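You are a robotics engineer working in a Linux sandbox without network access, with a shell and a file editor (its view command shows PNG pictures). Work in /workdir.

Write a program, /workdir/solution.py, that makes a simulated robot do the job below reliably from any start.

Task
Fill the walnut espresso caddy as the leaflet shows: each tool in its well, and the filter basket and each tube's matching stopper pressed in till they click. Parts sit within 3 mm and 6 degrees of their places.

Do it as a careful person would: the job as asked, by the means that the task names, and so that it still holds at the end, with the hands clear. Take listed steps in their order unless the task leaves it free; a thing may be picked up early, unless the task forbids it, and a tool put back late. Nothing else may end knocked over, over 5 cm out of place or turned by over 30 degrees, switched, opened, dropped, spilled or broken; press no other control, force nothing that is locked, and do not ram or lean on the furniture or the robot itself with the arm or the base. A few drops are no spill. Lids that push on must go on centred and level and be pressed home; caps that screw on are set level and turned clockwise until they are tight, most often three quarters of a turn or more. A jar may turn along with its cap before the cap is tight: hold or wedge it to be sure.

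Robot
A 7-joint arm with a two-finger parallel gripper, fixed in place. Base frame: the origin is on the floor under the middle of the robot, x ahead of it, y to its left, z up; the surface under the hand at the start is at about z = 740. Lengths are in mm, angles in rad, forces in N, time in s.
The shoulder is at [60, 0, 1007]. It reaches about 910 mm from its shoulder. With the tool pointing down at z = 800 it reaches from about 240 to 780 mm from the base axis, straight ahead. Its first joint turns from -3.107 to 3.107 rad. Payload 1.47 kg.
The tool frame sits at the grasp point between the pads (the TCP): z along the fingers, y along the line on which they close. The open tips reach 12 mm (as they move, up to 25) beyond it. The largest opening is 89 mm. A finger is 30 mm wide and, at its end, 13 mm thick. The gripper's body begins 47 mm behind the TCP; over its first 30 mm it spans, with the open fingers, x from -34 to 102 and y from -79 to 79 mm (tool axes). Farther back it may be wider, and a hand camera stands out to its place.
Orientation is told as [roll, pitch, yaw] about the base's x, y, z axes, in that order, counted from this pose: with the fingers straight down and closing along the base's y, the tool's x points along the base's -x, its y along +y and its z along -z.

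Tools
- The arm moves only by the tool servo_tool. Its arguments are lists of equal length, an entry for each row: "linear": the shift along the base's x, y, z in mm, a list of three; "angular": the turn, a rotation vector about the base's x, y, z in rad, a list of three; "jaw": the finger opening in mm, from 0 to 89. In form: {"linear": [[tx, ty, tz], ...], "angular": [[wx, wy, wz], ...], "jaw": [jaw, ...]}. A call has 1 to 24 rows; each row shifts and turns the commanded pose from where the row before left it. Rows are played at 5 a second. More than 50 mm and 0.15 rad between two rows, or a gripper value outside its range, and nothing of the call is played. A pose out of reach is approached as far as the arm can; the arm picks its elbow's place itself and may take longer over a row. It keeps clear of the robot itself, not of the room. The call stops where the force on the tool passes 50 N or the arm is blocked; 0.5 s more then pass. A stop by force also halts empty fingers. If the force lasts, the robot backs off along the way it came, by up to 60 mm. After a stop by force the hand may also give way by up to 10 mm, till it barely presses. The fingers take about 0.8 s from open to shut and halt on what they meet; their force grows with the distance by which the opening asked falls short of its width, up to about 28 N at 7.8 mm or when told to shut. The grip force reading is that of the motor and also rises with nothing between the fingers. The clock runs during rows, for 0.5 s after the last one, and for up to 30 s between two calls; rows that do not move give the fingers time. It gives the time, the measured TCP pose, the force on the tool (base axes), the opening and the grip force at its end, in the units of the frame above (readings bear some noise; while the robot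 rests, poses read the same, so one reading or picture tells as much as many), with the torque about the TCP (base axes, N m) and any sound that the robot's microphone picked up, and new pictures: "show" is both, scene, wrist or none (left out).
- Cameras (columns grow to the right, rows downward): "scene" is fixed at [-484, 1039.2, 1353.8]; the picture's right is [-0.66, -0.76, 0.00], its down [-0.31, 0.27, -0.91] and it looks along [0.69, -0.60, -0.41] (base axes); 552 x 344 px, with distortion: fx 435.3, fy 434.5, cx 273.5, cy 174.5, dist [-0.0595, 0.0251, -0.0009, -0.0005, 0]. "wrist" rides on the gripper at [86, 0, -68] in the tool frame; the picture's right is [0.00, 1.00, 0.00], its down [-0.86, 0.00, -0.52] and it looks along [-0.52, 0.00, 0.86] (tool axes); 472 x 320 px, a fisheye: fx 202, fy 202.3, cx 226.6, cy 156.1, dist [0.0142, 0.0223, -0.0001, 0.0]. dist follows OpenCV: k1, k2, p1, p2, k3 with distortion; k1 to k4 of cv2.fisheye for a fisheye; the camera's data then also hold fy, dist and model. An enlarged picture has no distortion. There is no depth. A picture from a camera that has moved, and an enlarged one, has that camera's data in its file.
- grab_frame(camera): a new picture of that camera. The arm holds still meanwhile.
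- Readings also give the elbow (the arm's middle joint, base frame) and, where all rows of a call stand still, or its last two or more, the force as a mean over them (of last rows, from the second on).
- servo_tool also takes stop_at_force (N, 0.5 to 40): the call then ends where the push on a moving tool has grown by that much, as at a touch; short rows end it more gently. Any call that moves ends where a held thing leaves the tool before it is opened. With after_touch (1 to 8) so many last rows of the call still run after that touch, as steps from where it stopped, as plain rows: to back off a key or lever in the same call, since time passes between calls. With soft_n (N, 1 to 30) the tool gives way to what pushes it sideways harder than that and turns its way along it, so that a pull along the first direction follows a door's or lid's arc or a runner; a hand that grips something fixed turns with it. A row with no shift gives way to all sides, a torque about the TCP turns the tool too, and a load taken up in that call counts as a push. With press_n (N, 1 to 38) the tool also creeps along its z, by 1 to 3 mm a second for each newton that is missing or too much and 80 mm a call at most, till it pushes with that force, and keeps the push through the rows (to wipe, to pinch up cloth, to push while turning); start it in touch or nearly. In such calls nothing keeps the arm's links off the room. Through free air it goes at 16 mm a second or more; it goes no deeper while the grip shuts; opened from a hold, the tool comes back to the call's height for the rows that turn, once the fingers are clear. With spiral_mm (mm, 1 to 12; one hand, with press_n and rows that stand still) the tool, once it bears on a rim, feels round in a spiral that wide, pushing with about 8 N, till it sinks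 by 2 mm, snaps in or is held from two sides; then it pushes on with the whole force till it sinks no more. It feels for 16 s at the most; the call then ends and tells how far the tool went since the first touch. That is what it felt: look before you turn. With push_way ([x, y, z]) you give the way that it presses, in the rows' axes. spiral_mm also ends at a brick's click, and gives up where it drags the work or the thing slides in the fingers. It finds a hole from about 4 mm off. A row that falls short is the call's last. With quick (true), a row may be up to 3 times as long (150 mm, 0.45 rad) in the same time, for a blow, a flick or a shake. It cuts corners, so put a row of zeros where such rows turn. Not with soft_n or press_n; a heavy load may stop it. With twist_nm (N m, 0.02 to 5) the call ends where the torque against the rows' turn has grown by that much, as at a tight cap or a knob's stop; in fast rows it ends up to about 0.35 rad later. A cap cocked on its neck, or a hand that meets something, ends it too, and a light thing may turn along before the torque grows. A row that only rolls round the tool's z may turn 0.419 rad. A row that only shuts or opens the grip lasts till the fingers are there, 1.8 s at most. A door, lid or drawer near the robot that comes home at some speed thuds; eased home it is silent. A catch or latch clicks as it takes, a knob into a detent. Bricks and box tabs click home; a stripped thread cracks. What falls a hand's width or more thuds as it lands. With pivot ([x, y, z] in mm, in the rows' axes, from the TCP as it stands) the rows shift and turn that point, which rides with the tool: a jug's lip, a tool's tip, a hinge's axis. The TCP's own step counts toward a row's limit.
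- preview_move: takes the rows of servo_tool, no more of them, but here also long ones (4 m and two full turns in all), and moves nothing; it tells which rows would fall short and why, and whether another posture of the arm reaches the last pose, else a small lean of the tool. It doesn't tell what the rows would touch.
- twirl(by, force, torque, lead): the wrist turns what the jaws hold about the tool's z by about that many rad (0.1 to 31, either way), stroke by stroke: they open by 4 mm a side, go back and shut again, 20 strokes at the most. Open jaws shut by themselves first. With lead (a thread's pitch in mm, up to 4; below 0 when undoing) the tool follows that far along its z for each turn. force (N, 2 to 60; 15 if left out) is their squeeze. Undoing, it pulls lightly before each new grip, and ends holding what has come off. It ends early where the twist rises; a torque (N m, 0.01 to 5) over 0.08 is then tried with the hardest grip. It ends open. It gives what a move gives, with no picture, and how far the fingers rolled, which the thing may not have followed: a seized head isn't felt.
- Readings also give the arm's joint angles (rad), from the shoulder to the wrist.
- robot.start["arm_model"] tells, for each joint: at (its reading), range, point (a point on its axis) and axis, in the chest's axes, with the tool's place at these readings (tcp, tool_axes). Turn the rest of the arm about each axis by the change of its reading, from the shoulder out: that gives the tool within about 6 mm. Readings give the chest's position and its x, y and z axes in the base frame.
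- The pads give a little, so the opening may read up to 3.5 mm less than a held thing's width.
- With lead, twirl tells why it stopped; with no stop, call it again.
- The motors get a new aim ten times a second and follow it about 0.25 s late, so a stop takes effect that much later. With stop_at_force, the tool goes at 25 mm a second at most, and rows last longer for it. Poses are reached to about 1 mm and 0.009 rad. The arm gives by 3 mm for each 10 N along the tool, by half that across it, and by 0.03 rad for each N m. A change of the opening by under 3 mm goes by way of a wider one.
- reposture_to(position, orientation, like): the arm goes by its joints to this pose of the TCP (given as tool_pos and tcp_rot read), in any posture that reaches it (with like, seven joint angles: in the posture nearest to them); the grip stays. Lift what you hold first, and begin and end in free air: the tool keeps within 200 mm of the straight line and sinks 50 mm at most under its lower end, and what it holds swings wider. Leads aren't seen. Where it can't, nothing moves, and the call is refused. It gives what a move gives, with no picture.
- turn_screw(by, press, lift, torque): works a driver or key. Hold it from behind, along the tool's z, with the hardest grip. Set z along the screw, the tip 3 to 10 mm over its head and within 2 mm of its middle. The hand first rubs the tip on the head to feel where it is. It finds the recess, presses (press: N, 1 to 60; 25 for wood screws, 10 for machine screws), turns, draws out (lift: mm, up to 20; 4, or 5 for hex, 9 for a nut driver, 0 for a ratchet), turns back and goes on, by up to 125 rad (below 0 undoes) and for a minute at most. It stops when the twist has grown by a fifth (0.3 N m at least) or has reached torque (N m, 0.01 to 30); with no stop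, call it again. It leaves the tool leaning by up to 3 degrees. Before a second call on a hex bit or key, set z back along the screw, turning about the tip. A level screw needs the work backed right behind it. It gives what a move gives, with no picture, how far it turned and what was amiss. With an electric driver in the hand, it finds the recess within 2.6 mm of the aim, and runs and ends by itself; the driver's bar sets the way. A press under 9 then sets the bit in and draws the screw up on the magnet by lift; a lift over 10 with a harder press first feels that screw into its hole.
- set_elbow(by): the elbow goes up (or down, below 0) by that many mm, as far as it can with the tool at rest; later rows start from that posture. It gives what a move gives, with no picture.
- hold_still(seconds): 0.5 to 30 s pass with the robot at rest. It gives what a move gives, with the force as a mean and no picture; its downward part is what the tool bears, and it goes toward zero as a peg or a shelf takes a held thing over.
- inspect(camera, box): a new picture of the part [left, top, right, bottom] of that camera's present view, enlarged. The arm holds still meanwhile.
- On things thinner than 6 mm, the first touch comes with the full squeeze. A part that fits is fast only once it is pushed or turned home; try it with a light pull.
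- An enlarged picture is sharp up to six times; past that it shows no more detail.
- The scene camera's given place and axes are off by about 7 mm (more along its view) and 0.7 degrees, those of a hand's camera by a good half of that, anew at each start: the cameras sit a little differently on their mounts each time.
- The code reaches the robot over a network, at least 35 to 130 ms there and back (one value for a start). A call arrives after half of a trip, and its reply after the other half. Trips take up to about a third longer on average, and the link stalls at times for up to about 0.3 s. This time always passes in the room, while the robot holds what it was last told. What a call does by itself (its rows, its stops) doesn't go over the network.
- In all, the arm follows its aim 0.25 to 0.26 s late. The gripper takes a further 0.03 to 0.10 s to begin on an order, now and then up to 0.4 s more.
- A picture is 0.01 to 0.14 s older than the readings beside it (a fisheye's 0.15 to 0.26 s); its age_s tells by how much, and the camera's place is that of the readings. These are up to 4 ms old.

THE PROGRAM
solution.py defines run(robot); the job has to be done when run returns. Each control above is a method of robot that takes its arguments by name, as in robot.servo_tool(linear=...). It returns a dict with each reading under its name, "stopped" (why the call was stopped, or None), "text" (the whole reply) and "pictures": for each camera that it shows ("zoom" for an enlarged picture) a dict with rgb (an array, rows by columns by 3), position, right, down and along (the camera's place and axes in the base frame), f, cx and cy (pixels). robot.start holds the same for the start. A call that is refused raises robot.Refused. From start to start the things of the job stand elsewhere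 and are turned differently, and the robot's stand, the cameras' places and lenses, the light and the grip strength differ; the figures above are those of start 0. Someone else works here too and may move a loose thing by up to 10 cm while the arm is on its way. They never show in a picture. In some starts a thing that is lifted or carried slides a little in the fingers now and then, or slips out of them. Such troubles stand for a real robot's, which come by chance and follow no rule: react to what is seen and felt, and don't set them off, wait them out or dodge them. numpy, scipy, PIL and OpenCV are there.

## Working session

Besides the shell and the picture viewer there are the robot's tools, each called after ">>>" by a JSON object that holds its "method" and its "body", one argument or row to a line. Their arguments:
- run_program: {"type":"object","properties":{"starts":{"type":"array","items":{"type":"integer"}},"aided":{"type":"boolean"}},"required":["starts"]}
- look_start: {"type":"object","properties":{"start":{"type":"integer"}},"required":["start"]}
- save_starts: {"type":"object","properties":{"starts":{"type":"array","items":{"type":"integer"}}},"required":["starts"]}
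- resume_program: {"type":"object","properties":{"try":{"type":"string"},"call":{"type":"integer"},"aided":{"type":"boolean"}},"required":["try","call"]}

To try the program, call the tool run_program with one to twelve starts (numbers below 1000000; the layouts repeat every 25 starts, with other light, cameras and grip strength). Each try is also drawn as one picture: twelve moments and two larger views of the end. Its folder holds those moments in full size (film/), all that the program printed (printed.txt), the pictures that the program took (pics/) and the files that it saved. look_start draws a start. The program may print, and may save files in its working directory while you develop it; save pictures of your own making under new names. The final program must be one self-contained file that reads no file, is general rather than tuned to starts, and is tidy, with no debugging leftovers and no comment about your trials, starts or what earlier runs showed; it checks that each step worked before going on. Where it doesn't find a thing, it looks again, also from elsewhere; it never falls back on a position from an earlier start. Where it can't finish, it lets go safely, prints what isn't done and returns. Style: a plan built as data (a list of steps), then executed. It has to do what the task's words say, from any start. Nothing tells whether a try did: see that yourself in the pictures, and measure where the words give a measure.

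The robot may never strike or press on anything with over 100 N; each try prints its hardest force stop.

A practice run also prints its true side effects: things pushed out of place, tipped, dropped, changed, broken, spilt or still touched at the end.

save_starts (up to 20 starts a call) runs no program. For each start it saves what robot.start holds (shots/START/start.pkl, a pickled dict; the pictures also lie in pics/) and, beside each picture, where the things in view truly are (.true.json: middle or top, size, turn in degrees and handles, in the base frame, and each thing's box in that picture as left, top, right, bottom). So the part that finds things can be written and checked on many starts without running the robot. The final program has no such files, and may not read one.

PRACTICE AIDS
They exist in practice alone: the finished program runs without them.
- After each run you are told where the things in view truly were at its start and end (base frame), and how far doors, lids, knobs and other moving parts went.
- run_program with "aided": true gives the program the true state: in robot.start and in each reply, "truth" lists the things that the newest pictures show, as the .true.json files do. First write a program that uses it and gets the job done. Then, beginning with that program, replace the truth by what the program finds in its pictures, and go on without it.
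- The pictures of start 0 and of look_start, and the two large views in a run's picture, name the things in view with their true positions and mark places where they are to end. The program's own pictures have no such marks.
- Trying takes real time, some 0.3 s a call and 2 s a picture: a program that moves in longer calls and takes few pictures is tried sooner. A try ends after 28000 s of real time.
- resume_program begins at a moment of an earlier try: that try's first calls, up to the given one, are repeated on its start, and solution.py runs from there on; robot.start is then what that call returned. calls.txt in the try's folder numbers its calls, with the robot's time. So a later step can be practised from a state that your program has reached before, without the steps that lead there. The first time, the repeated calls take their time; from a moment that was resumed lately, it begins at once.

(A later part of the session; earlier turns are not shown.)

View /workdir/v/a.png

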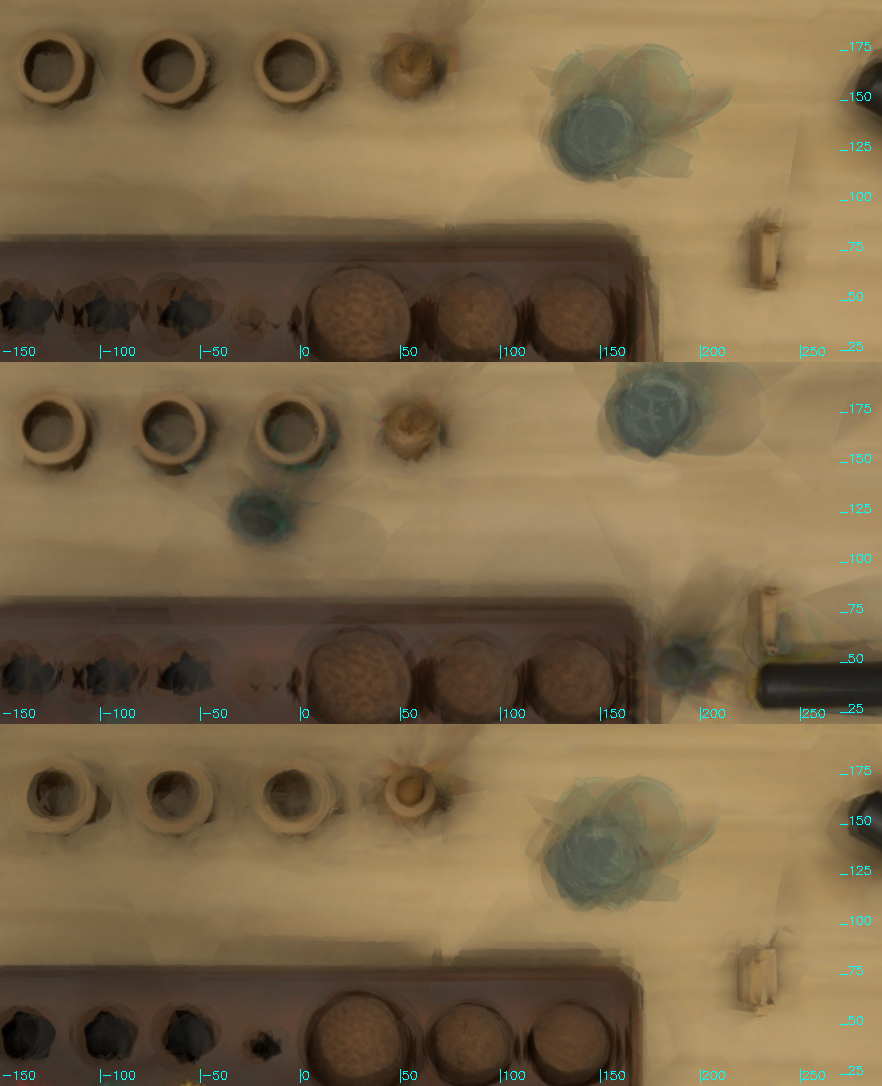

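```bash
cd /workdir; ls; ls src; wc -l src/*; cat build.py
```

```text
TR.pkl
build.py
data.py
e1.py
e2.py
e2r.py
e3.py
e3r.py
e4r.py
g1.py
g2.pkl
g2.py
g3.py
g4.py
g5.py
mont.py
ov.py
p1.py
p2.py
par.sh
pics
runs
shots
show.py
sol.py
solution.py
src
start0
t1.py
t10.py
t11.py
t12.py
t2.py
t3.py
t4.py
t5.py
t6.py
t7.py
t8.py
t9.py
tr.py
tr.txt
tr2.py
v
xlib.py
a_base.py
b_model.py
c_view.py
d_caddy.py
e_shape.py
f_colour.py
g_fit.py
   74 src/a_base.py
   70 src/b_model.py
  129 src/c_view.py
   61 src/d_caddy.py
  148 src/e_shape.py
  114 src/f_colour.py
  113 src/g_fit.py
  709 total
import glob,sys
src=''.join(open(f).read() for f in sorted(glob.glob('/workdir/src/*.py'))).rstrip()+'\n'
open('/workdir/sol.py','w').write(src)
if len(sys.argv)>1:
    extra=''.join(open(f).read() for f in sys.argv[1:] if f!='clean')
    open('/workdir/solution.py','w').write(src+extra)
```

```bash
cd /workdir; cat src/a_base.py src/b_model.py src/c_view.py src/d_caddy.py
```

```text
"""Fill the walnut espresso caddy as its leaflet shows.

The hand camera is calibrated on the caddy, the parts are found by their colours and outlines, and each step of
PLAN is then carried out: look closely, grip, check the grip, carry, seat by feel, and check the result.
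Lengths are in mm, angles in rad, forces in N. Poses are 4 x 4 matrices in the base frame.
"""
from dataclasses import dataclass, field

import cv2
import numpy as np
from scipy.spatial.transform import Rotation

# ---------------------------------------------------------------------------------------------------- geometry

UP = np.array([0.0, 0.0, 1.0])


def unit(v):
    v = np.asarray(v, float)
    return v / (np.linalg.norm(v, axis=-1, keepdims=True) + 1e-12)


def pose(position=(0, 0, 0), turn=(0, 0, 0)):
    """A pose from a position and a rotation vector or matrix."""
    turn = np.asarray(turn, float)
    T = np.eye(4)
    T[:3, :3] = turn if turn.ndim == 2 else Rotation.from_rotvec(turn).as_matrix()
    T[:3, 3] = position
    return T


def inverse(T):
    return np.linalg.inv(T)


def apply(T, points):
    """The points, given in the frame T (or in each of a stack of frames), in the parent frame."""
    points = np.asarray(points, float)
    if T.ndim == 2:
        return points @ T[:3, :3].T + T[:3, 3]
    return points @ T[:, :3, :3].swapaxes(1, 2) + T[:, None, :3, 3]


def shifted(T, by):
    moved = T.copy()
    moved[..., :3, 3] += by
    return moved


def turned(T, by, about):
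    """T turned by a rotation vector about a point."""
    return pose(about, by) @ shifted(T, -np.asarray(about, float))


def rotation_between(a, b):
    """The shortest rotation vector that takes the direction a to b."""
    axis = np.cross(a, b)
    return unit(axis) * np.arctan2(np.linalg.norm(axis), np.dot(a, b))


def difference(A, B):
    """The shift and the rotation vector that lead from A to B."""
    return B[:3, 3] - A[:3, 3], Rotation.from_matrix(B[:3, :3] @ A[:3, :3].T).as_rotvec()


def angle(a, b):
    return float(np.arccos(np.clip(np.dot(unit(a), unit(b)), -1, 1)))


def ring(radius, height, count):
    t = (np.arange(count) + 0.5) * 2 * np.pi / count
    return np.c_[radius * np.cos(t), radius * np.sin(t), np.full(count, float(height))]


# ---------------------------------------------------------------------------------------------------- the hand

def mirrored(x, y, z):
    return [(x, y, z), (x, (-y[1], -y[0]), z)]


# Boxes (x range, y range, z range) in the tool frame: knuckles, body, plug, camera with its stalk, wrist.
HAND_BOXES = mirrored((-8, 8), (45, 81), (-92, -42)) + [
    ((-30, 30), (-48, 48), (-80, -47)), ((-38, 38), (-48, 48), (-150, -80)), ((-55, -30), (-18, 18), (-124, -80)),
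    ((74, 104), (-16, 16), (-92, -58)), ((35, 80), (-8, 8), (-125, -80)), ((-48, 48), (-48, 48), (-290, -150))]


def fingertip(opening):
    """How far the finger tips reach beyond the TCP."""
    return -30 + np.sqrt(55 ** 2 - (opening / 2 - 9) ** 2)


def finger_boxes(opening):
    half, tip = opening / 2, fingertip(opening)
    return (mirrored((-15.5, 15.5), (half, half + 7), (tip - 38, tip))
            + mirrored((-10, 10), (half + 7, half + 13), (tip - 38, tip - 4))
            + mirrored((-15.5, 15.5), (half + 1, half + 20), (tip - 52, tip - 36))
            + mirrored((-15.5, 15.5), (half + 1, half + 35), (tip - 70, tip - 48)))


def box_corners(box, margin=0.0):
    return np.array(np.meshgrid(*[(low - margin, high + margin) for low, high in box])).reshape(3, -1).T


# ---------------------------------------------------------------------------------------------------- the caddy

# The caddy's frame lies in the middle of its top face: x along it, y toward the row of tubes.
CADDY_HALF = (162, 76)
BOARD_MIDDLE, BOARD_HALF = (0, 62), (380, 160)
BOARD_TOP, TABLE_TOP, TABLE_FRONT = -29.6, -41.6, -135
WELLS = {"red": (-135, 45, 13.1), "teal": (-95, 45, 13.1), "yellow": (-55, 45, 13.1), "brush": (-17, 40, 7.6),
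         "cup": (29, 40, 27.2), "inner glass": (85, 40, 21.7), "outer glass": (134, 40, 21.7),
         "tamper": (-124, -35, 26.2), "leveller": (-56, -35, 29.2), "portafilter": (118, -35, 31.2)}
DOTS = {(-135, 20): (165, 60, 60), (-95, 20): (70, 135, 130), (-55, 20): (215, 170, 70)}
DOT_RADIUS = 6
CADDY_HEIGHT = 782


def caddy_outline():
    """Points and tangents along the edges of the caddy's top face."""
    circles = list(WELLS.values()) + [(x, y, DOT_RADIUS) for x, y in DOTS]
    rims = [ring(r, 0, int(16 + r)) for _, _, r in circles]
    points = [rim + (x, y, 0) for rim, (x, y, _) in zip(rims, circles)]
    tangents = [unit(np.cross(UP, rim)) for rim in rims]
    for side in (-1, 1):
        for along, count in ((0, 40), (1, 20)):
            edge = np.zeros((count, 3))
            edge[:, along] = np.linspace(-1, 1, count) * (CADDY_HALF[along] - 15)
            edge[:, 1 - along] = side * CADDY_HALF[1 - along]
            points.append(edge)
            tangents.append(np.tile(np.eye(3)[along], (count, 1)))
    return np.vstack(points), np.vstack(tangents)


def caddy_block(caddy):
    return apply(caddy, box_corners([(-half, half) for half in CADDY_HALF] + [(BOARD_TOP, 0)]))


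def ground(caddy, points):
    """The height of the caddy, the board or the table under the points."""
    flat = (points[..., :2] - caddy[:2, 3]) @ caddy[:2, :2]
    on_board, on_caddy = (abs(flat - BOARD_MIDDLE) < BOARD_HALF).all(-1), (abs(flat) < CADDY_HALF).all(-1)
    return caddy[2, 3] + np.where(on_caddy, 0, np.where(on_board, BOARD_TOP, TABLE_TOP))


# ---------------------------------------------------------------------------------------------------- pictures

class View:
    """An enlarged, undistorted picture of the hand camera, and the tool's pose and opening when it was taken."""

    def __init__(self, picture, tool, opening, camera):
        self.rgb = picture["rgb"].astype(np.float32)
        self.focal = picture["f"]
        self.centre = np.array([picture["cx"], picture["cy"]]) - 0.5
        self.size = np.array(self.rgb.shape[1::-1])
        self.tool, self.opening, self.camera = tool, opening, camera
        self.smooth = cv2.GaussianBlur(self.rgb, (0, 0), 0.9)
        self.free = self.free_of_hand()
        self.likeness = None

    @property
    def pose(self):
        return self.tool @ self.camera.mount

    @property
    def eye(self):
        return self.pose[:3, 3]

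    @property
    def matrix(self):
        lens = np.array([[self.focal, 0, self.centre[0], 0], [0, self.focal, self.centre[1], 0], [0, 0, 1, 0]])
        return lens @ inverse(self.pose)

    def project(self, points):
        matrix = self.matrix
        x, y, depth = matrix[:, :3] @ points.reshape(-1, 3).T + matrix[:, 3:]
        at = np.where(depth > 1, [x, y] / np.maximum(depth, 1), -1e4)
        return at.T.reshape(*points.shape[:-1], 2)

    def hull_mask(self, solids):
        """The pixels covered by convex solids, each given by its corner points."""
        mask = np.zeros(self.size[::-1], np.uint8)
        for corners in solids:
            depth = (corners - self.eye) @ self.pose[:3, 2] - 15
            ahead, behind = corners[depth > 0], corners[depth <= 0]
            share = depth[depth > 0, None] / (depth[depth > 0, None] - depth[depth <= 0])
            cut = ahead[:, None] + share[..., None] * (behind - ahead[:, None])
            if len(ahead):
                hull = cv2.convexHull(self.project(np.vstack([ahead, *cut])).astype(np.float32))
                cv2.fillConvexPoly(mask, np.round(hull).astype(np.int32), 1)
        return mask > 0

    def free_of_hand(self):
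        boxes = finger_boxes(self.opening) + HAND_BOXES[:3]
        return ~self.hull_mask([apply(self.tool, box_corners(box, 1.2)) for box in boxes])

    def sample(self, image, points, outside=0):
        """The image's values where the points (rows by columns by 3) appear."""
        at = self.project(points).astype(np.float32)
        return cv2.remap(image, at[..., 0], at[..., 1], cv2.INTER_LINEAR, borderValue=(outside,) * 4)

    def frames(self, points, margin):
        column, row = np.moveaxis(self.project(points), -1, 0)
        return (np.minimum(column, row) >= margin) & (column < self.size[0] - margin) & (row < self.size[1] - margin)

    def shows(self, points, margin=3):
        """Which points lie in the picture and clear of the fingers."""
        inside = self.frames(points, margin)
        column, row = np.moveaxis(self.project(points), -1, 0).astype(int) * inside
        return inside & self.free[row, column]

    def edge_profiles(self, points, tangents, reach):
        """Looks across outline points for edges: the normals, the offsets tried and the edge strength at each."""
        rays = points - self.eye
        pixel = np.median(np.linalg.norm(rays, axis=1)) / self.focal
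        step = max(0.5 * pixel, reach / 20)
        count = int(np.ceil(reach / step)) + 3
        offsets = np.arange(-count, count + 1) * step
        normals = unit(np.cross(rays, tangents))
        across = points[:, None] + normals[:, None] * offsets[:, None]
        colour = sum(self.sample(self.smooth, across + k * step * tangents[:, None]) for k in (-4, -2, 0, 2, 4)) / 5
        change = colour[:, 4:] - colour[:, :-4]
        mean = (colour[:, 4:] + colour[:, :-4]) / 2 + 12
        shade = (change * unit(mean)).sum(-1)
        hue = np.maximum((change ** 2).sum(-1) - shade ** 2, 0)
        strength = np.sqrt(shade ** 2 + 9 * hue) / np.linalg.norm(mean, axis=-1)
        return normals, offsets[2:-2], strength * self.shows(across[:, 2:-2], 6), pixel


def edge_peaks(offsets, strength, count=4):
    """The offsets and weights of the strongest edges in each profile."""
    left, middle, right = strength[:, :-2], strength[:, 1:-1], strength[:, 2:]
    peaks = np.where((middle > left) & (middle >= right) & (left > 0) & (right > 0), middle, 0)
    exact = offsets[1:-1] + (offsets[1] - offsets[0]) * (right - left) / (2 * np.maximum(2 * middle - left - right, 1e-9))
    best = np.argsort(-peaks, axis=1)[:, :count]
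    peaks = np.take_along_axis(peaks, best, 1)
    weight = peaks ** 2 / (peaks ** 2 + 0.06 ** 2) * np.sqrt(peaks / (peaks[:, :1] + 1e-9))
    return np.where(peaks > 0, np.take_along_axis(exact, best, 1), 0), weight


def solve_edges(jacobian, offsets, weights, scale, blur, stiffness):
    """The step that brings most outline points onto an edge, and the share of each point that it explains."""
    step = np.zeros(jacobian.shape[1])
    for spread in blur * np.array([2, 2, 1.5, 1.5, 1, 1, 1, 1]):
        sigma = np.maximum(spread, 0.6 * scale)[:, None]
        match = weights * np.exp(-0.5 * ((offsets - (jacobian @ step)[:, None]) / sigma) ** 2)
        share = match / (match.sum(1, keepdims=True) + 0.25) / sigma ** 2
        normal = jacobian.T @ (jacobian * share.sum(1)[:, None]) + np.diag(stiffness)
        step = np.linalg.solve(normal, jacobian.T @ (share * offsets).sum(1))
    return step, match.max(1)


class Camera:
    """The hand camera: its lens, and its mount, which is refined by calibration."""

    def __init__(self, picture):
        self.lens = picture
        lean = np.arctan2(0.52, 0.854)
        axes = [[0, 1, 0], [-np.cos(lean), 0, -np.sin(lean)], [-np.sin(lean), 0, np.cos(lean)]]
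        self.mount = pose((86, 0, -68), np.transpose(axes))
        self.white = np.ones(3, np.float32)

    def box(self, tool, target, radius):
        """The box of the fisheye picture that holds a ball about the target."""
        local = apply(inverse(tool @ self.mount), target)
        off_axis = np.arctan2(np.hypot(*local[:2]), local[2])
        bent = off_axis * (1 + sum(k * off_axis ** (2 * i + 2) for i, k in enumerate(self.lens["dist"][:4])))
        middle = unit(local[:2]) * bent * self.lens["f"] + (self.lens["cx"], self.lens["cy"])
        half = max(np.arctan2(radius, np.linalg.norm(local)) * self.lens["f"], 36)
        size = np.array(self.lens["rgb"].shape[1::-1])
        middle = np.clip(middle, 20, size - 20)
        return [int(v) for v in np.r_[np.maximum(middle - half, 0), np.minimum(middle + half, size)]]


# ---------------------------------------------------------------------------------------------------- finding the caddy

def plane_grid(frame, half_x, half_y, pitch):
    x, y = np.meshgrid(np.arange(-half_x, half_x + 1, pitch), np.arange(-half_y, half_y + 1, pitch))
    return apply(frame, np.stack([x, y, 0 * x], -1))


def spot_caddy(view):
    """The caddy's rough pose in a wide view, by matching a drawing of its top face, and the match's quality."""
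    pitch, half = 4, np.add(CADDY_HALF, 12)
    drawing = np.full((2 * half[1] + pitch, 2 * half[0] + pitch, 3), (175, 145, 100), np.float32)
    middle = half + pitch // 2
    cv2.rectangle(drawing, tuple(middle - CADDY_HALF), tuple(middle + CADDY_HALF), (90, 62, 54), -1)
    for x, y, r in WELLS.values():
        cv2.circle(drawing, tuple(middle + (x, y)), round(r), (105, 70, 45) if r > 20 else (20, 20, 20), -1)
    for place, colour in DOTS.items():
        cv2.circle(drawing, tuple(middle + place), DOT_RADIUS, colour, -1)
    drawing = np.log(cv2.resize(drawing, None, fx=1 / pitch, fy=1 / pitch, interpolation=cv2.INTER_AREA) + 20)
    picture = np.log(view.smooth + 20)
    neutral = float(np.median(picture))
    picture[~view.free] = neutral
    best = (-1.0, None)
    for yaw in np.arange(0, 2 * np.pi, np.radians(3)):
        grid = plane_grid(pose((*view.eye[:2], CADDY_HEIGHT), UP * yaw), 640, 640, pitch)
        match = cv2.matchTemplate(view.sample(picture, grid, neutral), drawing, cv2.TM_CCOEFF_NORMED)
        _, quality, _, (column, row) = cv2.minMaxLoc(match)
        if quality > best[0]:
            best = (quality, pose(grid[row + half[1] // pitch, column + half[0] // pitch], UP * yaw))
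    return best[1], best[0]


def fit_caddy(views, caddy, reaches, calibrate=False, hidden=None):
    """Fits the caddy's edges, and with calibrate also the camera's mount. Gives the pose and the edges' support."""
    outline, directions = caddy_outline()
    camera, support = views[0].camera, 0.0
    for reach in reaches:
        rows = []
        for view in views:
            points, tangents = apply(caddy, outline), directions @ caddy[:3, :3].T
            keep = view.shows(points, 8)
            if hidden:
                keep &= ~hidden(view.eye, points)
            if keep.sum() < 20:
                continue
            points = points[keep]
            normals, offsets, strength, pixel = view.edge_profiles(points, tangents[keep], reach)
            axes = view.pose[:3, :3]
            jacobian = np.c_[normals, np.cross(points - caddy[:3, 3], normals)[:, 2],
                             -normals @ axes, -np.cross(points - view.eye, normals) @ axes]
            rows.append((jacobian, *edge_peaks(offsets, strength), np.full(len(points), pixel)))
        if not rows:
            return caddy, 0.0
        free = 1.0 if calibrate else 1e12
        stiffness = np.r_[0.01, 0.01, free, 100, [0.1 * free] * 3, [1e4 * free] * 3]
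        step, explained = solve_edges(*map(np.concatenate, zip(*rows)), reach / 5, stiffness)
        caddy = shifted(turned(caddy, UP * step[3], caddy[:3, 3]), step[:3])
        camera.mount = camera.mount @ pose(step[4:7], step[7:])
        support = float(explained.mean())
    return caddy, support
```

```bash
cd /workdir; cat src/e_shape.py src/f_colour.py src/g_fit.py
```

```text
# ---------------------------------------------------------------------------------------------------- the parts

class Body:
    """A solid of revolution about the z of its frame. The profile lists (radius, height, material up to the next)."""

    def __init__(self, profile, marks=(), frame=np.eye(4)):
        self.frame = frame
        self.corners = np.array([(0, profile[0][1])] + [p[:2] for p in profile[1:]], float)
        self.materials = [p[2] for p in profile[:-1]]
        self.steps = np.diff(self.corners, axis=0)
        bends = [angle(a, b) > 0.5 for a, b in zip(self.steps, self.steps[1:])]
        self.circles = list(marks) + [tuple(corner) for corner, bend, below, above in zip(
            self.corners[1:], bends, self.materials, self.materials[1:]) if bend or below != above]

    def stations(self, pitch):
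        """Evenly spaced places on the profile: radius, height, direction, length and material."""
        for corner, step, material in zip(self.corners, self.steps, self.materials):
            count = int(np.ceil(np.linalg.norm(step) / pitch))
            for k in range(count):
                yield *(corner + step * (k + 0.5) / count), unit(step), np.linalg.norm(step) / count, material

    def skin(self, pitch):
        """Points on the surface, their normals scaled by the area that each stands for, and their materials."""
        points, normals, materials = [], [], []
        for radius, height, (outward, upward), length, material in self.stations(pitch):
            count = max(int(2 * np.pi * radius / pitch), 3)
            points.append(ring(radius, height, count))
            normals.append(ring(upward, -outward, count) * length * 2 * np.pi * radius / count)
            materials += [material] * count
        return apply(self.frame, np.vstack(points)), np.vstack(normals) @ self.frame[:3, :3].T, materials

    def outline(self, eye, pitch):
        """Points and tangents of the circles, and of the limbs that are seen from the eye."""
        eye = apply(inverse(self.frame), eye)
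        points = [ring(radius, height, int(2 * np.pi * radius / pitch)) for radius, height in self.circles]
        tangents = [unit(np.cross(UP, circle)) for circle in points]
        for radius, height, (outward, upward), _, _ in self.stations(pitch):
            grazing = (radius * upward + outward * (eye[2] - height)) / (upward * np.hypot(*eye[:2]) + 1e-9)
            if abs(grazing) < 0.9:
                around = np.arctan2(eye[1], eye[0]) + np.arccos(grazing) * np.array([-1, 1])
                radial = np.c_[np.cos(around), np.sin(around), [0, 0]]
                points.append(radial * radius + UP * height)
                tangents.append(radial * outward + UP * upward)
        return apply(self.frame, np.vstack(points)), np.vstack(tangents) @ self.frame[:3, :3].T

    def holds(self, points, margin):
        """Which points lie deeper in the solid than the margin."""
        local = (points - self.frame[:3, 3]) @ self.frame[:3, :3]
        radii, heights = self.corners[1:-1].T
        inside = (local[..., 2] > heights[0] + margin) & (local[..., 2] < heights[-1] - margin)
        return inside & (np.hypot(local[..., 0], local[..., 1]) < np.interp(local[..., 2], heights, radii) - margin)


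class Shape:
    """A part's form and the materials that give it away. Its frame lies in the middle of its foot, with z upward."""

    def __init__(self, telltale, *bodies):
        self.telltale, self.bodies, self.round = telltale.split(), bodies, len(bodies) == 1
        self.radius, self.height = bodies[0].corners.max(0)
        self.foot = bodies[0].corners[1, 0]
        skins = [body.skin(np.clip(self.radius / 3.5, 4, 7)) for body in bodies]
        self.points, self.normals, self.materials = map(np.concatenate, zip(*skins))
        self.hull = np.vstack([apply(body.frame, ring(*corner, 16)) for body in bodies for corner in body.corners[1:-1]])
        self.middle = (self.hull.min(0) + self.hull.max(0)) / 2
        self.reach = np.linalg.norm(self.hull - self.middle, axis=1).max()
        patch = self.points[np.isin(self.materials, self.telltale)]
        self.patch, self.patch_radius = patch.mean(0), np.sort(np.ptp(patch, axis=0))[1] / 2

    def hides(self, T, eye, points, margin=0.25):
        """Which points the part, at the pose T, hides from the eye."""
        eye, points = apply(inverse(T), eye), apply(inverse(T), points)
        rays = unit(eye - points)
        start = np.maximum(((self.middle - points) * rays).sum(1) - self.reach, 0)
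        path = points[:, None] + rays[:, None] * (start[:, None] + np.arange(1, 2 * self.reach, 1.5))[..., None]
        return np.any([body.holds(path, margin).any(1) for body in self.bodies], axis=0)

    def outline(self, T, eye, pitch=2.5):
        """Points and tangents of the edges that the part, at the pose T, shows to the eye."""
        outlines = [body.outline(apply(inverse(T), eye), pitch) for body in self.bodies]
        points, tangents = map(np.vstack, zip(*outlines))
        points, tangents = apply(T, points), tangents @ T[:3, :3].T
        seen = ~self.hides(T, eye, points)
        return points[seen], tangents[seen]


def tube(colour):
    return Shape(colour, Body([(0, 0, "beans"), (12, 0, "beans"), (12.5, 1.2, "beans"), (12.5, 52, colour), (12.5, 74, "glass"),
                       (12.5, 85, "glass"), (0, 85)], marks=[(10.8, 85)]))


def stopper(colour):
    return Shape(colour, Body([(r, z, colour) for r, z in ((0, 0), (8.8, 0), (10.6, 1.5), (10.6, 9), (13.5, 9), (13.5, 19.6),
                                                   (12, 21), (0, 21))]))


COLOURS = ("red", "teal", "yellow")
SHAPES = {
    **{f"{colour} tube": tube(colour) for colour in COLOURS},
    **{f"{colour} stopper": stopper(colour) for colour in COLOURS},
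    "brush": Shape("beech", Body([(0, 0, "beech"), (6.5, 0, "beech"), (7, 2, "beech"), (7, 56, "beech"), (6.3, 68, "chrome"),
                         (6.2, 84, "bristles"), (7, 108, "bristles"), (0, 108)])),
    "cup": Shape("black hollow", Body([(0, 0, "black"), (26, 0, "black"), (26.5, 1.2, "black"), (26.5, 58, "hollow"), (0, 58)],
                      marks=[(25.2, 58)])),
    "glass": Shape("glass", Body([(0, 0, "glass"), (20.5, 0, "glass"), (21, 1.2, "glass"), (21, 56, "glass"), (0, 56)],
                        marks=[(21.1, 26), (21.1, 42)])),
    "tamper": Shape("walnut", Body([(0, 0, "chrome"), (24.8, 0, "chrome"), (25.5, 1.5, "chrome"), (25.5, 8, "steel"),
                          (12.8, 9, "walnut"), (9.7, 20, "walnut"), (9.7, 35, "walnut"), (15.8, 53, "walnut"),
                          (16.8, 61, "walnut"), (16.2, 68, "walnut"), (10.8, 73.5, "walnut"), (0, 73.5)], marks=[(24, 8.5)])),
    "leveller": Shape("copper", Body([(0, 0, "chrome"), (27.5, 0, "chrome"), (28.4, 2.5, "chrome"), (28.4, 14.5, "copper"),
                            (28.4, 33, "copper"), (27.8, 34, "copper"), (0, 34)])),
    "basket": Shape("steel", Body([(0, 0, "chrome"), (25, 0, "chrome"), (26.5, 2, "chrome"), (26.5, 25, "chrome"),
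                          (29.5, 25, "chrome"), (29.5, 26, "steel"), (0, 26)], marks=[(25.8, 26)])),
    "portafilter": Shape("black", Body([(0, 0, "chrome"), (29, 0, "chrome"), (30.5, 2, "chrome"), (30.5, 32, "chrome"), (0, 32)],
                              marks=[(27.2, 32)]),
                         Body([(0, 30, "chrome"), (5, 30, "chrome"), (5, 52, "black"), (7.6, 52, "black"),
                               (11.3, 55, "black"), (11.3, 135.5, "black"), (10, 137, "black"), (0, 137)],
                              frame=pose((0, 0, 23), (0, -np.pi / 2, 0)))),
}
CLOTH = Shape("paper", Body([(0, 0, "paper"), (85, 0, "paper"), (60, 50, "paper"), (25, 110, "paper"), (0, 110)]))


class Sheet:
    """The leaflet's face. Its frame lies in the middle of its lower edge, with y toward its back."""
    half_width, length, lean = 210, 297, 0.47
    slope = np.array([0, np.sin(lean), np.cos(lean)])
    middle, reach = np.zeros(3), 210

    def __init__(self):
        edge, _ = self.outline(np.eye(4), None)
        inward = np.where(edge[:, 2:] > 0, np.outer(-np.sign(edge[:, 0]), (1, 0, 0)), self.slope)
        self.points = np.vstack([edge + 6 * inward, edge - 8 * inward])
        self.normals = np.tile(np.cross((1, 0, 0), self.slope), (len(self.points), 1))
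        self.materials = np.repeat(["paper", "table"], len(edge))
        self.hull = self.at(*np.array([(-1, 1, -1, 1), (0, 0, 1, 1)]) * [[self.half_width], [self.length]])

    def at(self, across, up):
        return np.outer(across, (1, 0, 0)) + np.outer(up, self.slope)

    def outline(self, T, _eye):
        across, up = np.arange(-200, 201, 8), np.arange(5, 150, 8)
        points = np.vstack([self.at(across, 0 * across)] + [self.at(0 * up + side * self.half_width, up) for side in (-1, 1)])
        tangents = np.array([(1, 0, 0)] * len(across) + [self.slope] * 2 * len(up))
        return apply(T, points), tangents @ T[:3, :3].T


LEAFLET = Sheet()


# ---------------------------------------------------------------------------------------------------- finding the parts

# Mean, spread and correlations of log(red / green), log(blue / green) and log(brightness), relative to the board.
MATERIALS = {
    "board": ((0.00, 0.00, -0.01), (0.02, 0.03, 0.18), (-0.4, -0.4, 0.3)),
    "table": ((0.09, -0.10, -0.37), (0.03, 0.07, 0.18), (-0.8, -0.4, 0.4)),
    "red": ((0.70, 0.12, -0.70), (0.20, 0.11, 0.37), (0.0, -0.3, 0.7)),
    "teal": ((-0.68, 0.21, -0.54), (0.20, 0.08, 0.32), (-0.6, -0.2, 0.7)),
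    "yellow": ((0.11, -0.77, -0.36), (0.05, 0.25, 0.36), (-0.6, -0.7, 0.5)),
    "beans": ((-0.14, 0.15, -0.67), (0.04, 0.05, 0.25), (-0.6, -0.2, 0.4)),
    "glass": ((-0.16, 0.12, -0.31), (0.05, 0.06, 0.20), (-0.6, 0.1, -0.1)),
    "black": ((-0.05, 0.11, -1.20), (0.06, 0.11, 0.32), (-0.8, -0.3, 0.3)),
    "hollow": ((-0.05, 0.09, -1.85), (0.06, 0.10, 0.55), (-0.7, -0.3, 0.3)),
    "walnut": ((0.16, -0.01, -1.03), (0.07, 0.11, 0.32), (-0.8, -0.5, 0.6)),
    "copper": ((0.53, -0.53, -0.75), (0.09, 0.20, 0.45), (-0.8, -0.7, 0.7)),
    "steel": ((-0.14, 0.27, -0.27), (0.03, 0.04, 0.40), (-0.3, -0.2, 0.5)),
    "beech": ((0.16, -0.24, -0.51), (0.04, 0.08, 0.25), (-0.8, -0.5, 0.6)),
    "bristles": ((0.04, -0.09, -0.58), (0.03, 0.06, 0.27), (-0.7, -0.6, 0.7)),
    "paper": ((-0.10, 0.18, 0.15), (0.025, 0.05, 0.22), (-0.6, -0.3, 0.3)),
}
LAYERS = {material: index for index, material in enumerate(MATERIALS)}


def board_colour(views, caddy):
    grid = plane_grid(shifted(caddy @ pose((*BOARD_MIDDLE, 0)), UP * BOARD_TOP), *np.subtract(BOARD_HALF, 10), 8)
    bare = ground(caddy, grid) < caddy[2, 3]
    return np.median(np.vstack([view.sample(view.smooth, grid)[view.shows(grid) & bare] for view in views]), axis=0)


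def likeness(view):
    """For each material and pixel: from 1 where it looks like that material to -1 where it looks like another."""
    if view.likeness is None:
        red, green, blue = cv2.split(np.log(view.smooth * np.float32(150 / view.camera.white) + 10))
        colour = np.reshape([red - green, blue - green, (red + green + blue) / 3 - np.float32(np.log(160))], (3, -1))
        density = []
        for mean, spread, (a, b, c) in MATERIALS.values():
            root = np.linalg.cholesky(np.outer(spread, spread) * [[1, a, b], [a, 1, c], [b, c, 1]]).astype(np.float32)
            distance = np.square(np.linalg.inv(root) @ (colour - np.float32(mean)[:, None])).sum(0)
            density.append(1 / np.square(np.square(1 + distance / 5)) / np.diag(root).prod())
        density = np.reshape(density, (-1, *red.shape))
        rivals = density[:2].sum(0) + 0.1 * (density.sum(0) - density) + 0.05
        view.likeness = (density - rivals) / (density + rivals) * view.free
    return view.likeness


class Evidence:
    """What some views say about the materials at any place. A match counts for little where no wood lies behind it."""

    def __init__(self, views, caddy, clutter=(), explained=()):
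        self.views, self.layers = views, []
        table = apply(caddy, box_corners([(-650, 520), (TABLE_FRONT, 520), (TABLE_TOP, TABLE_TOP)]))
        for view in views:
            trust = np.where(view.hull_mask([table]) & ~view.hull_mask(clutter), 1, 0.25).astype(np.float32)
            self.layers.append(np.minimum(likeness(view), likeness(view) * trust))
        self.explain(explained)

    def explain(self, solids):
        """Lets the pixels of these solids no longer speak for anything else."""
        for view, layers in zip(self.views, self.layers):
            covered = view.hull_mask(solids)
            layers[:, covered] = np.minimum(layers[:, covered], 0)

    def peaks(self, shape, caddy, region, count):
        """The places in the region (x and y ranges about the caddy) most like the part's telltale patch."""
        (left, right), (front, back) = region
        x, y, z = np.meshgrid(np.arange(left, right, 5), np.arange(front, back, 5), np.arange(TABLE_TOP + 11, 45, 10))
        grid = apply(caddy, np.stack([x, y, z], -1).reshape(len(x), -1, 3)).astype(np.float32)
        total, seen = 0, 0.7
        for view, layers in zip(self.views, self.layers):
            blur = max(int(1.5 * shape.patch_radius * view.focal / (view.eye[2] - caddy[2, 3])), 1)
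            values = view.sample(cv2.blur(layers[[LAYERS[m] for m in shape.telltale]].max(0), (blur, blur)), grid)
            total, seen = total + values, seen + (values != 0)
        score, grid, found = (total / seen).ravel(), grid.reshape(-1, 3), []
        while len(found) < count and score.max() > -0.25:
            found.append(grid[score.argmax()])
            score[np.hypot(*(grid - found[-1]).T[:2]) < 2 * shape.patch_radius + 8] = -1
        return found

    def score(self, shape, poses, count=240):
        """For a stack of poses: the evidence summed over the part's area in all views, and that area."""
        pick = np.flatnonzero(shape.materials != "chrome")
        pick = pick[::1 + len(pick) // count]
        layer = np.array([LAYERS[material] for material in shape.materials[pick]])
        points = np.c_[shape.points[pick], np.ones(len(pick))].T.astype(np.float32)
        middles = apply(poses, [shape.middle])[:, 0]
        total, area = np.zeros(len(poses)), np.zeros(len(poses))
        for view, layers in zip(self.views, self.layers):
            if not view.frames(middles, -60 - shape.reach).any():
                continue
            x, y, depth = ((view.matrix @ poses).astype(np.float32) @ points).swapaxes(0, 1)
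            column, row = ((v / np.maximum(depth, 1) + 0.5).astype(np.int32) for v in (x, y))
            inside = (column > 0) & (column < view.size[0]) & (row > 0) & (row < view.size[1]) & (depth > 1)
            pixel = (row * view.size[0] + column) * inside
            toward = np.einsum("ni,nij->nj", unit(view.eye - middles), poses[:, :3, :3])
            facing = np.maximum(toward @ shape.normals[pick].T, 0) * inside
            total += (layers.ravel()[pixel + layer * view.free.size] * facing).sum(1)
            area += (view.free.ravel()[pixel] * facing).sum(1)
        return total, area

    def climb(self, shape, T, spread, turning, rest=lambda poses: poses, rounds=9):
        """Improves a pose by trying random neighbours, ever closer. Gives it with its mean and total evidence."""
        random = np.random.default_rng(0)
        for scale in 0.75 ** np.arange(rounds):
            steps = random.normal(size=(50, 6)) * scale * np.r_[spread, spread, 0, turning]
            steps[0] = 0
            poses = np.tile(T, (len(steps), 1, 1))
            poses[:, :3, :3] = Rotation.from_rotvec(steps[:, 3:]).as_matrix() @ T[:3, :3]
            poses[:, :3, 3] = apply(T, shape.middle) + steps[:, :3] - poses[:, :3, :3] @ shape.middle
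            poses = rest(poses)
            total, area = self.score(shape, poses)
            T = poses[total.argmax()]
        return T, total.max() / (area[total.argmax()] + 1e-6), total.max()


def fit_edges(views, shape, T, reaches, slack=(5, 5, 5, 0.2, 0.2, 0.2), axes=np.eye(3), hidden=None):
    """Fits a part's edges. Slack tells how freely it shifts along and turns about the axes. Gives pose and support."""
    support = 0.0
    for reach in reaches:
        middle, rows = apply(T, shape.middle), []
        for view in views:
            points, tangents = shape.outline(T, view.eye)
            keep = view.shows(points, 8)
            if hidden:
                keep &= ~hidden(view.eye, points)
            if keep.sum() < 10:
                continue
            normals, offsets, strength, pixel = view.edge_profiles(points[keep], tangents[keep], reach)
            jacobian = np.c_[normals @ axes, np.cross(points[keep] - middle, normals) @ axes]
            rows.append((jacobian, *edge_peaks(offsets, strength), np.full(len(normals), pixel)))
        if not rows:
            return T, 0.0
        step, explained = solve_edges(*map(np.concatenate, zip(*rows)), reach / 5, 10 / np.square(slack))
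        T = shifted(turned(T, axes @ step[3:], middle), axes @ step[:3])
        support = float(explained.mean())
    return T, support


def resting(shape, caddy, poses):
    """The poses, each lowered or raised till the part touches the ground."""
    points = apply(poses, np.vstack([shape.hull, shape.points[::4]]))
    return shifted(poses, np.outer((ground(caddy, points) - points[..., 2]).max(1), UP))


def attitudes(shape):
    """Rotations that sample the ways in which a part may rest."""
    if shape.round:
        turns = [(0, tilt, heading) for tilt in (0, 20, 40, 60, 78, 95, 120, 160, 180)
                 for heading in np.linspace(0, 360, 1 + int(23 * np.sin(np.radians(tilt))), endpoint=False)]
    else:
        turns = [(roll, -5, heading) for roll in (0, 180) for heading in range(0, 360, 8)]
    return Rotation.from_euler("xyz", turns, degrees=True).as_matrix()


@dataclass
class Sighting:
    pose: np.ndarray
    colour: float
    edges: float

    @property
    def merit(self):
        return self.edges + 0.5 * self.colour - 0.1 * (self.pose[2, 2] < -0.5)


def judge(evidence, shape, T, reaches, **freedom):
    """Fits a part's edges from a rough pose and tells how well its edges and colours then agree with the views."""
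    middle = apply(T, shape.middle)
    views = sorted((view for view in evidence.views if view.shows(middle, 15)),
                   key=lambda view: np.linalg.norm(middle - view.eye) / view.focal)[:4]
    T, edges = fit_edges(views, shape, T, reaches, **freedom)
    total, area = evidence.score(shape, T[None], 5000)
    return Sighting(T, total[0] / (area[0] + 1e-6), edges * min(len(views) / 2, 1))


def search(evidence, shape, caddy, region, places, seeds, hints=()):
    """The best sighting of a part in a region. It tries the hints, so many places, and so many attitudes at each."""
    turns, rough = attitudes(shape), []
    pointing, turning = (turns[:, :, 2], (0.15, 0.15, 0.15)) if shape.round else (turns[:, :, 0], (0.04, 0.04, 0.12))
    for place in evidence.peaks(shape, caddy, region, places):
        poses = np.tile(np.eye(4), (len(turns), 1, 1))
        poses[:, :3, :3], poses[:, :3, 3] = turns, place - turns @ shape.patch
        poses = resting(shape, caddy, poses)
        total = evidence.score(shape, poses)[0] - 1e9 * (turns[:, 2, 2] < -0.7)
        if shape.round:
            total[0] = np.inf
        for _ in range(seeds):
            best = total.argmax()
            total[pointing @ pointing[best] > 0.7] = -np.inf
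            rough.append(evidence.climb(shape, poses[best], 3 + shape.reach / 8, turning,
                                        lambda tried: resting(shape, caddy, tried)))
    distinct = []
    for T, colour, _ in sorted(rough, key=lambda found: -found[2]):
        if colour > -0.2 and all(gap(shape, T, other) > 5 for other in distinct):
            distinct.append(T)
    reaches = (5, 3, 2) if shape.round else (9, 6, 4, 2)
    sightings = [judge(evidence, shape, T, reaches) for T in [*hints, *distinct[:max(places, seeds)]]]
    reversals = [(UP * np.pi, shape.patch)] if not shape.round else [((np.pi, 0, 0), shape.patch)]
    for turn, about in reversals + [((np.pi, 0, 0), shape.middle)]:
        for best in sorted(sightings, key=lambda sighting: -sighting.merit)[:1]:
            sightings.append(judge(evidence, shape, best.pose @ turned(np.eye(4), turn, about), reaches))
    return sorted(sightings, key=lambda sighting: -sighting.merit)


def gap(shape, A, B):
    """How far apart two poses of a part are, at the worst of its ends."""
    ends = np.array([(0, 0, 0), (0, 0, shape.height)] if shape.round else shape.hull)
    return np.linalg.norm(apply(A, ends) - apply(B, ends), axis=1).max()


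def find_scenery(views, caddy):
    """The poses of the leaflet and the cloth, which stand behind the board; None for one that is not seen."""
    evidence, found = Evidence(views, caddy, [caddy_block(caddy)]), []
    for shape, headings in ((LEAFLET, np.arange(-0.5, 0.51, 0.05)), (CLOTH, [0])):
        poses = np.array([caddy @ pose((x, y, TABLE_TOP), UP * heading) for heading in headings
                          for x in range(-450, 451, 45) for y in range(230, 460, 8)])
        T, colour, _ = evidence.climb(shape, poses[evidence.score(shape, poses)[0].argmax()], 15, (0, 0, 0.06))
        if shape is LEAFLET:
            T = fit_edges(views, shape, T, (12, 8, 4), slack=(20, 20, 1e-3, 1e-5, 1e-5, 0.1))[0]
        found.append(T if colour > -0.2 else None)
        evidence.explain([apply(T, shape.hull)])
    return found


SEARCH_ORDER = ("leveller", "cup", "red tube", "teal tube", "yellow tube", "red stopper", "teal stopper", "yellow stopper",
                "portafilter", "tamper", "basket", "glass", "glass", "brush")
```

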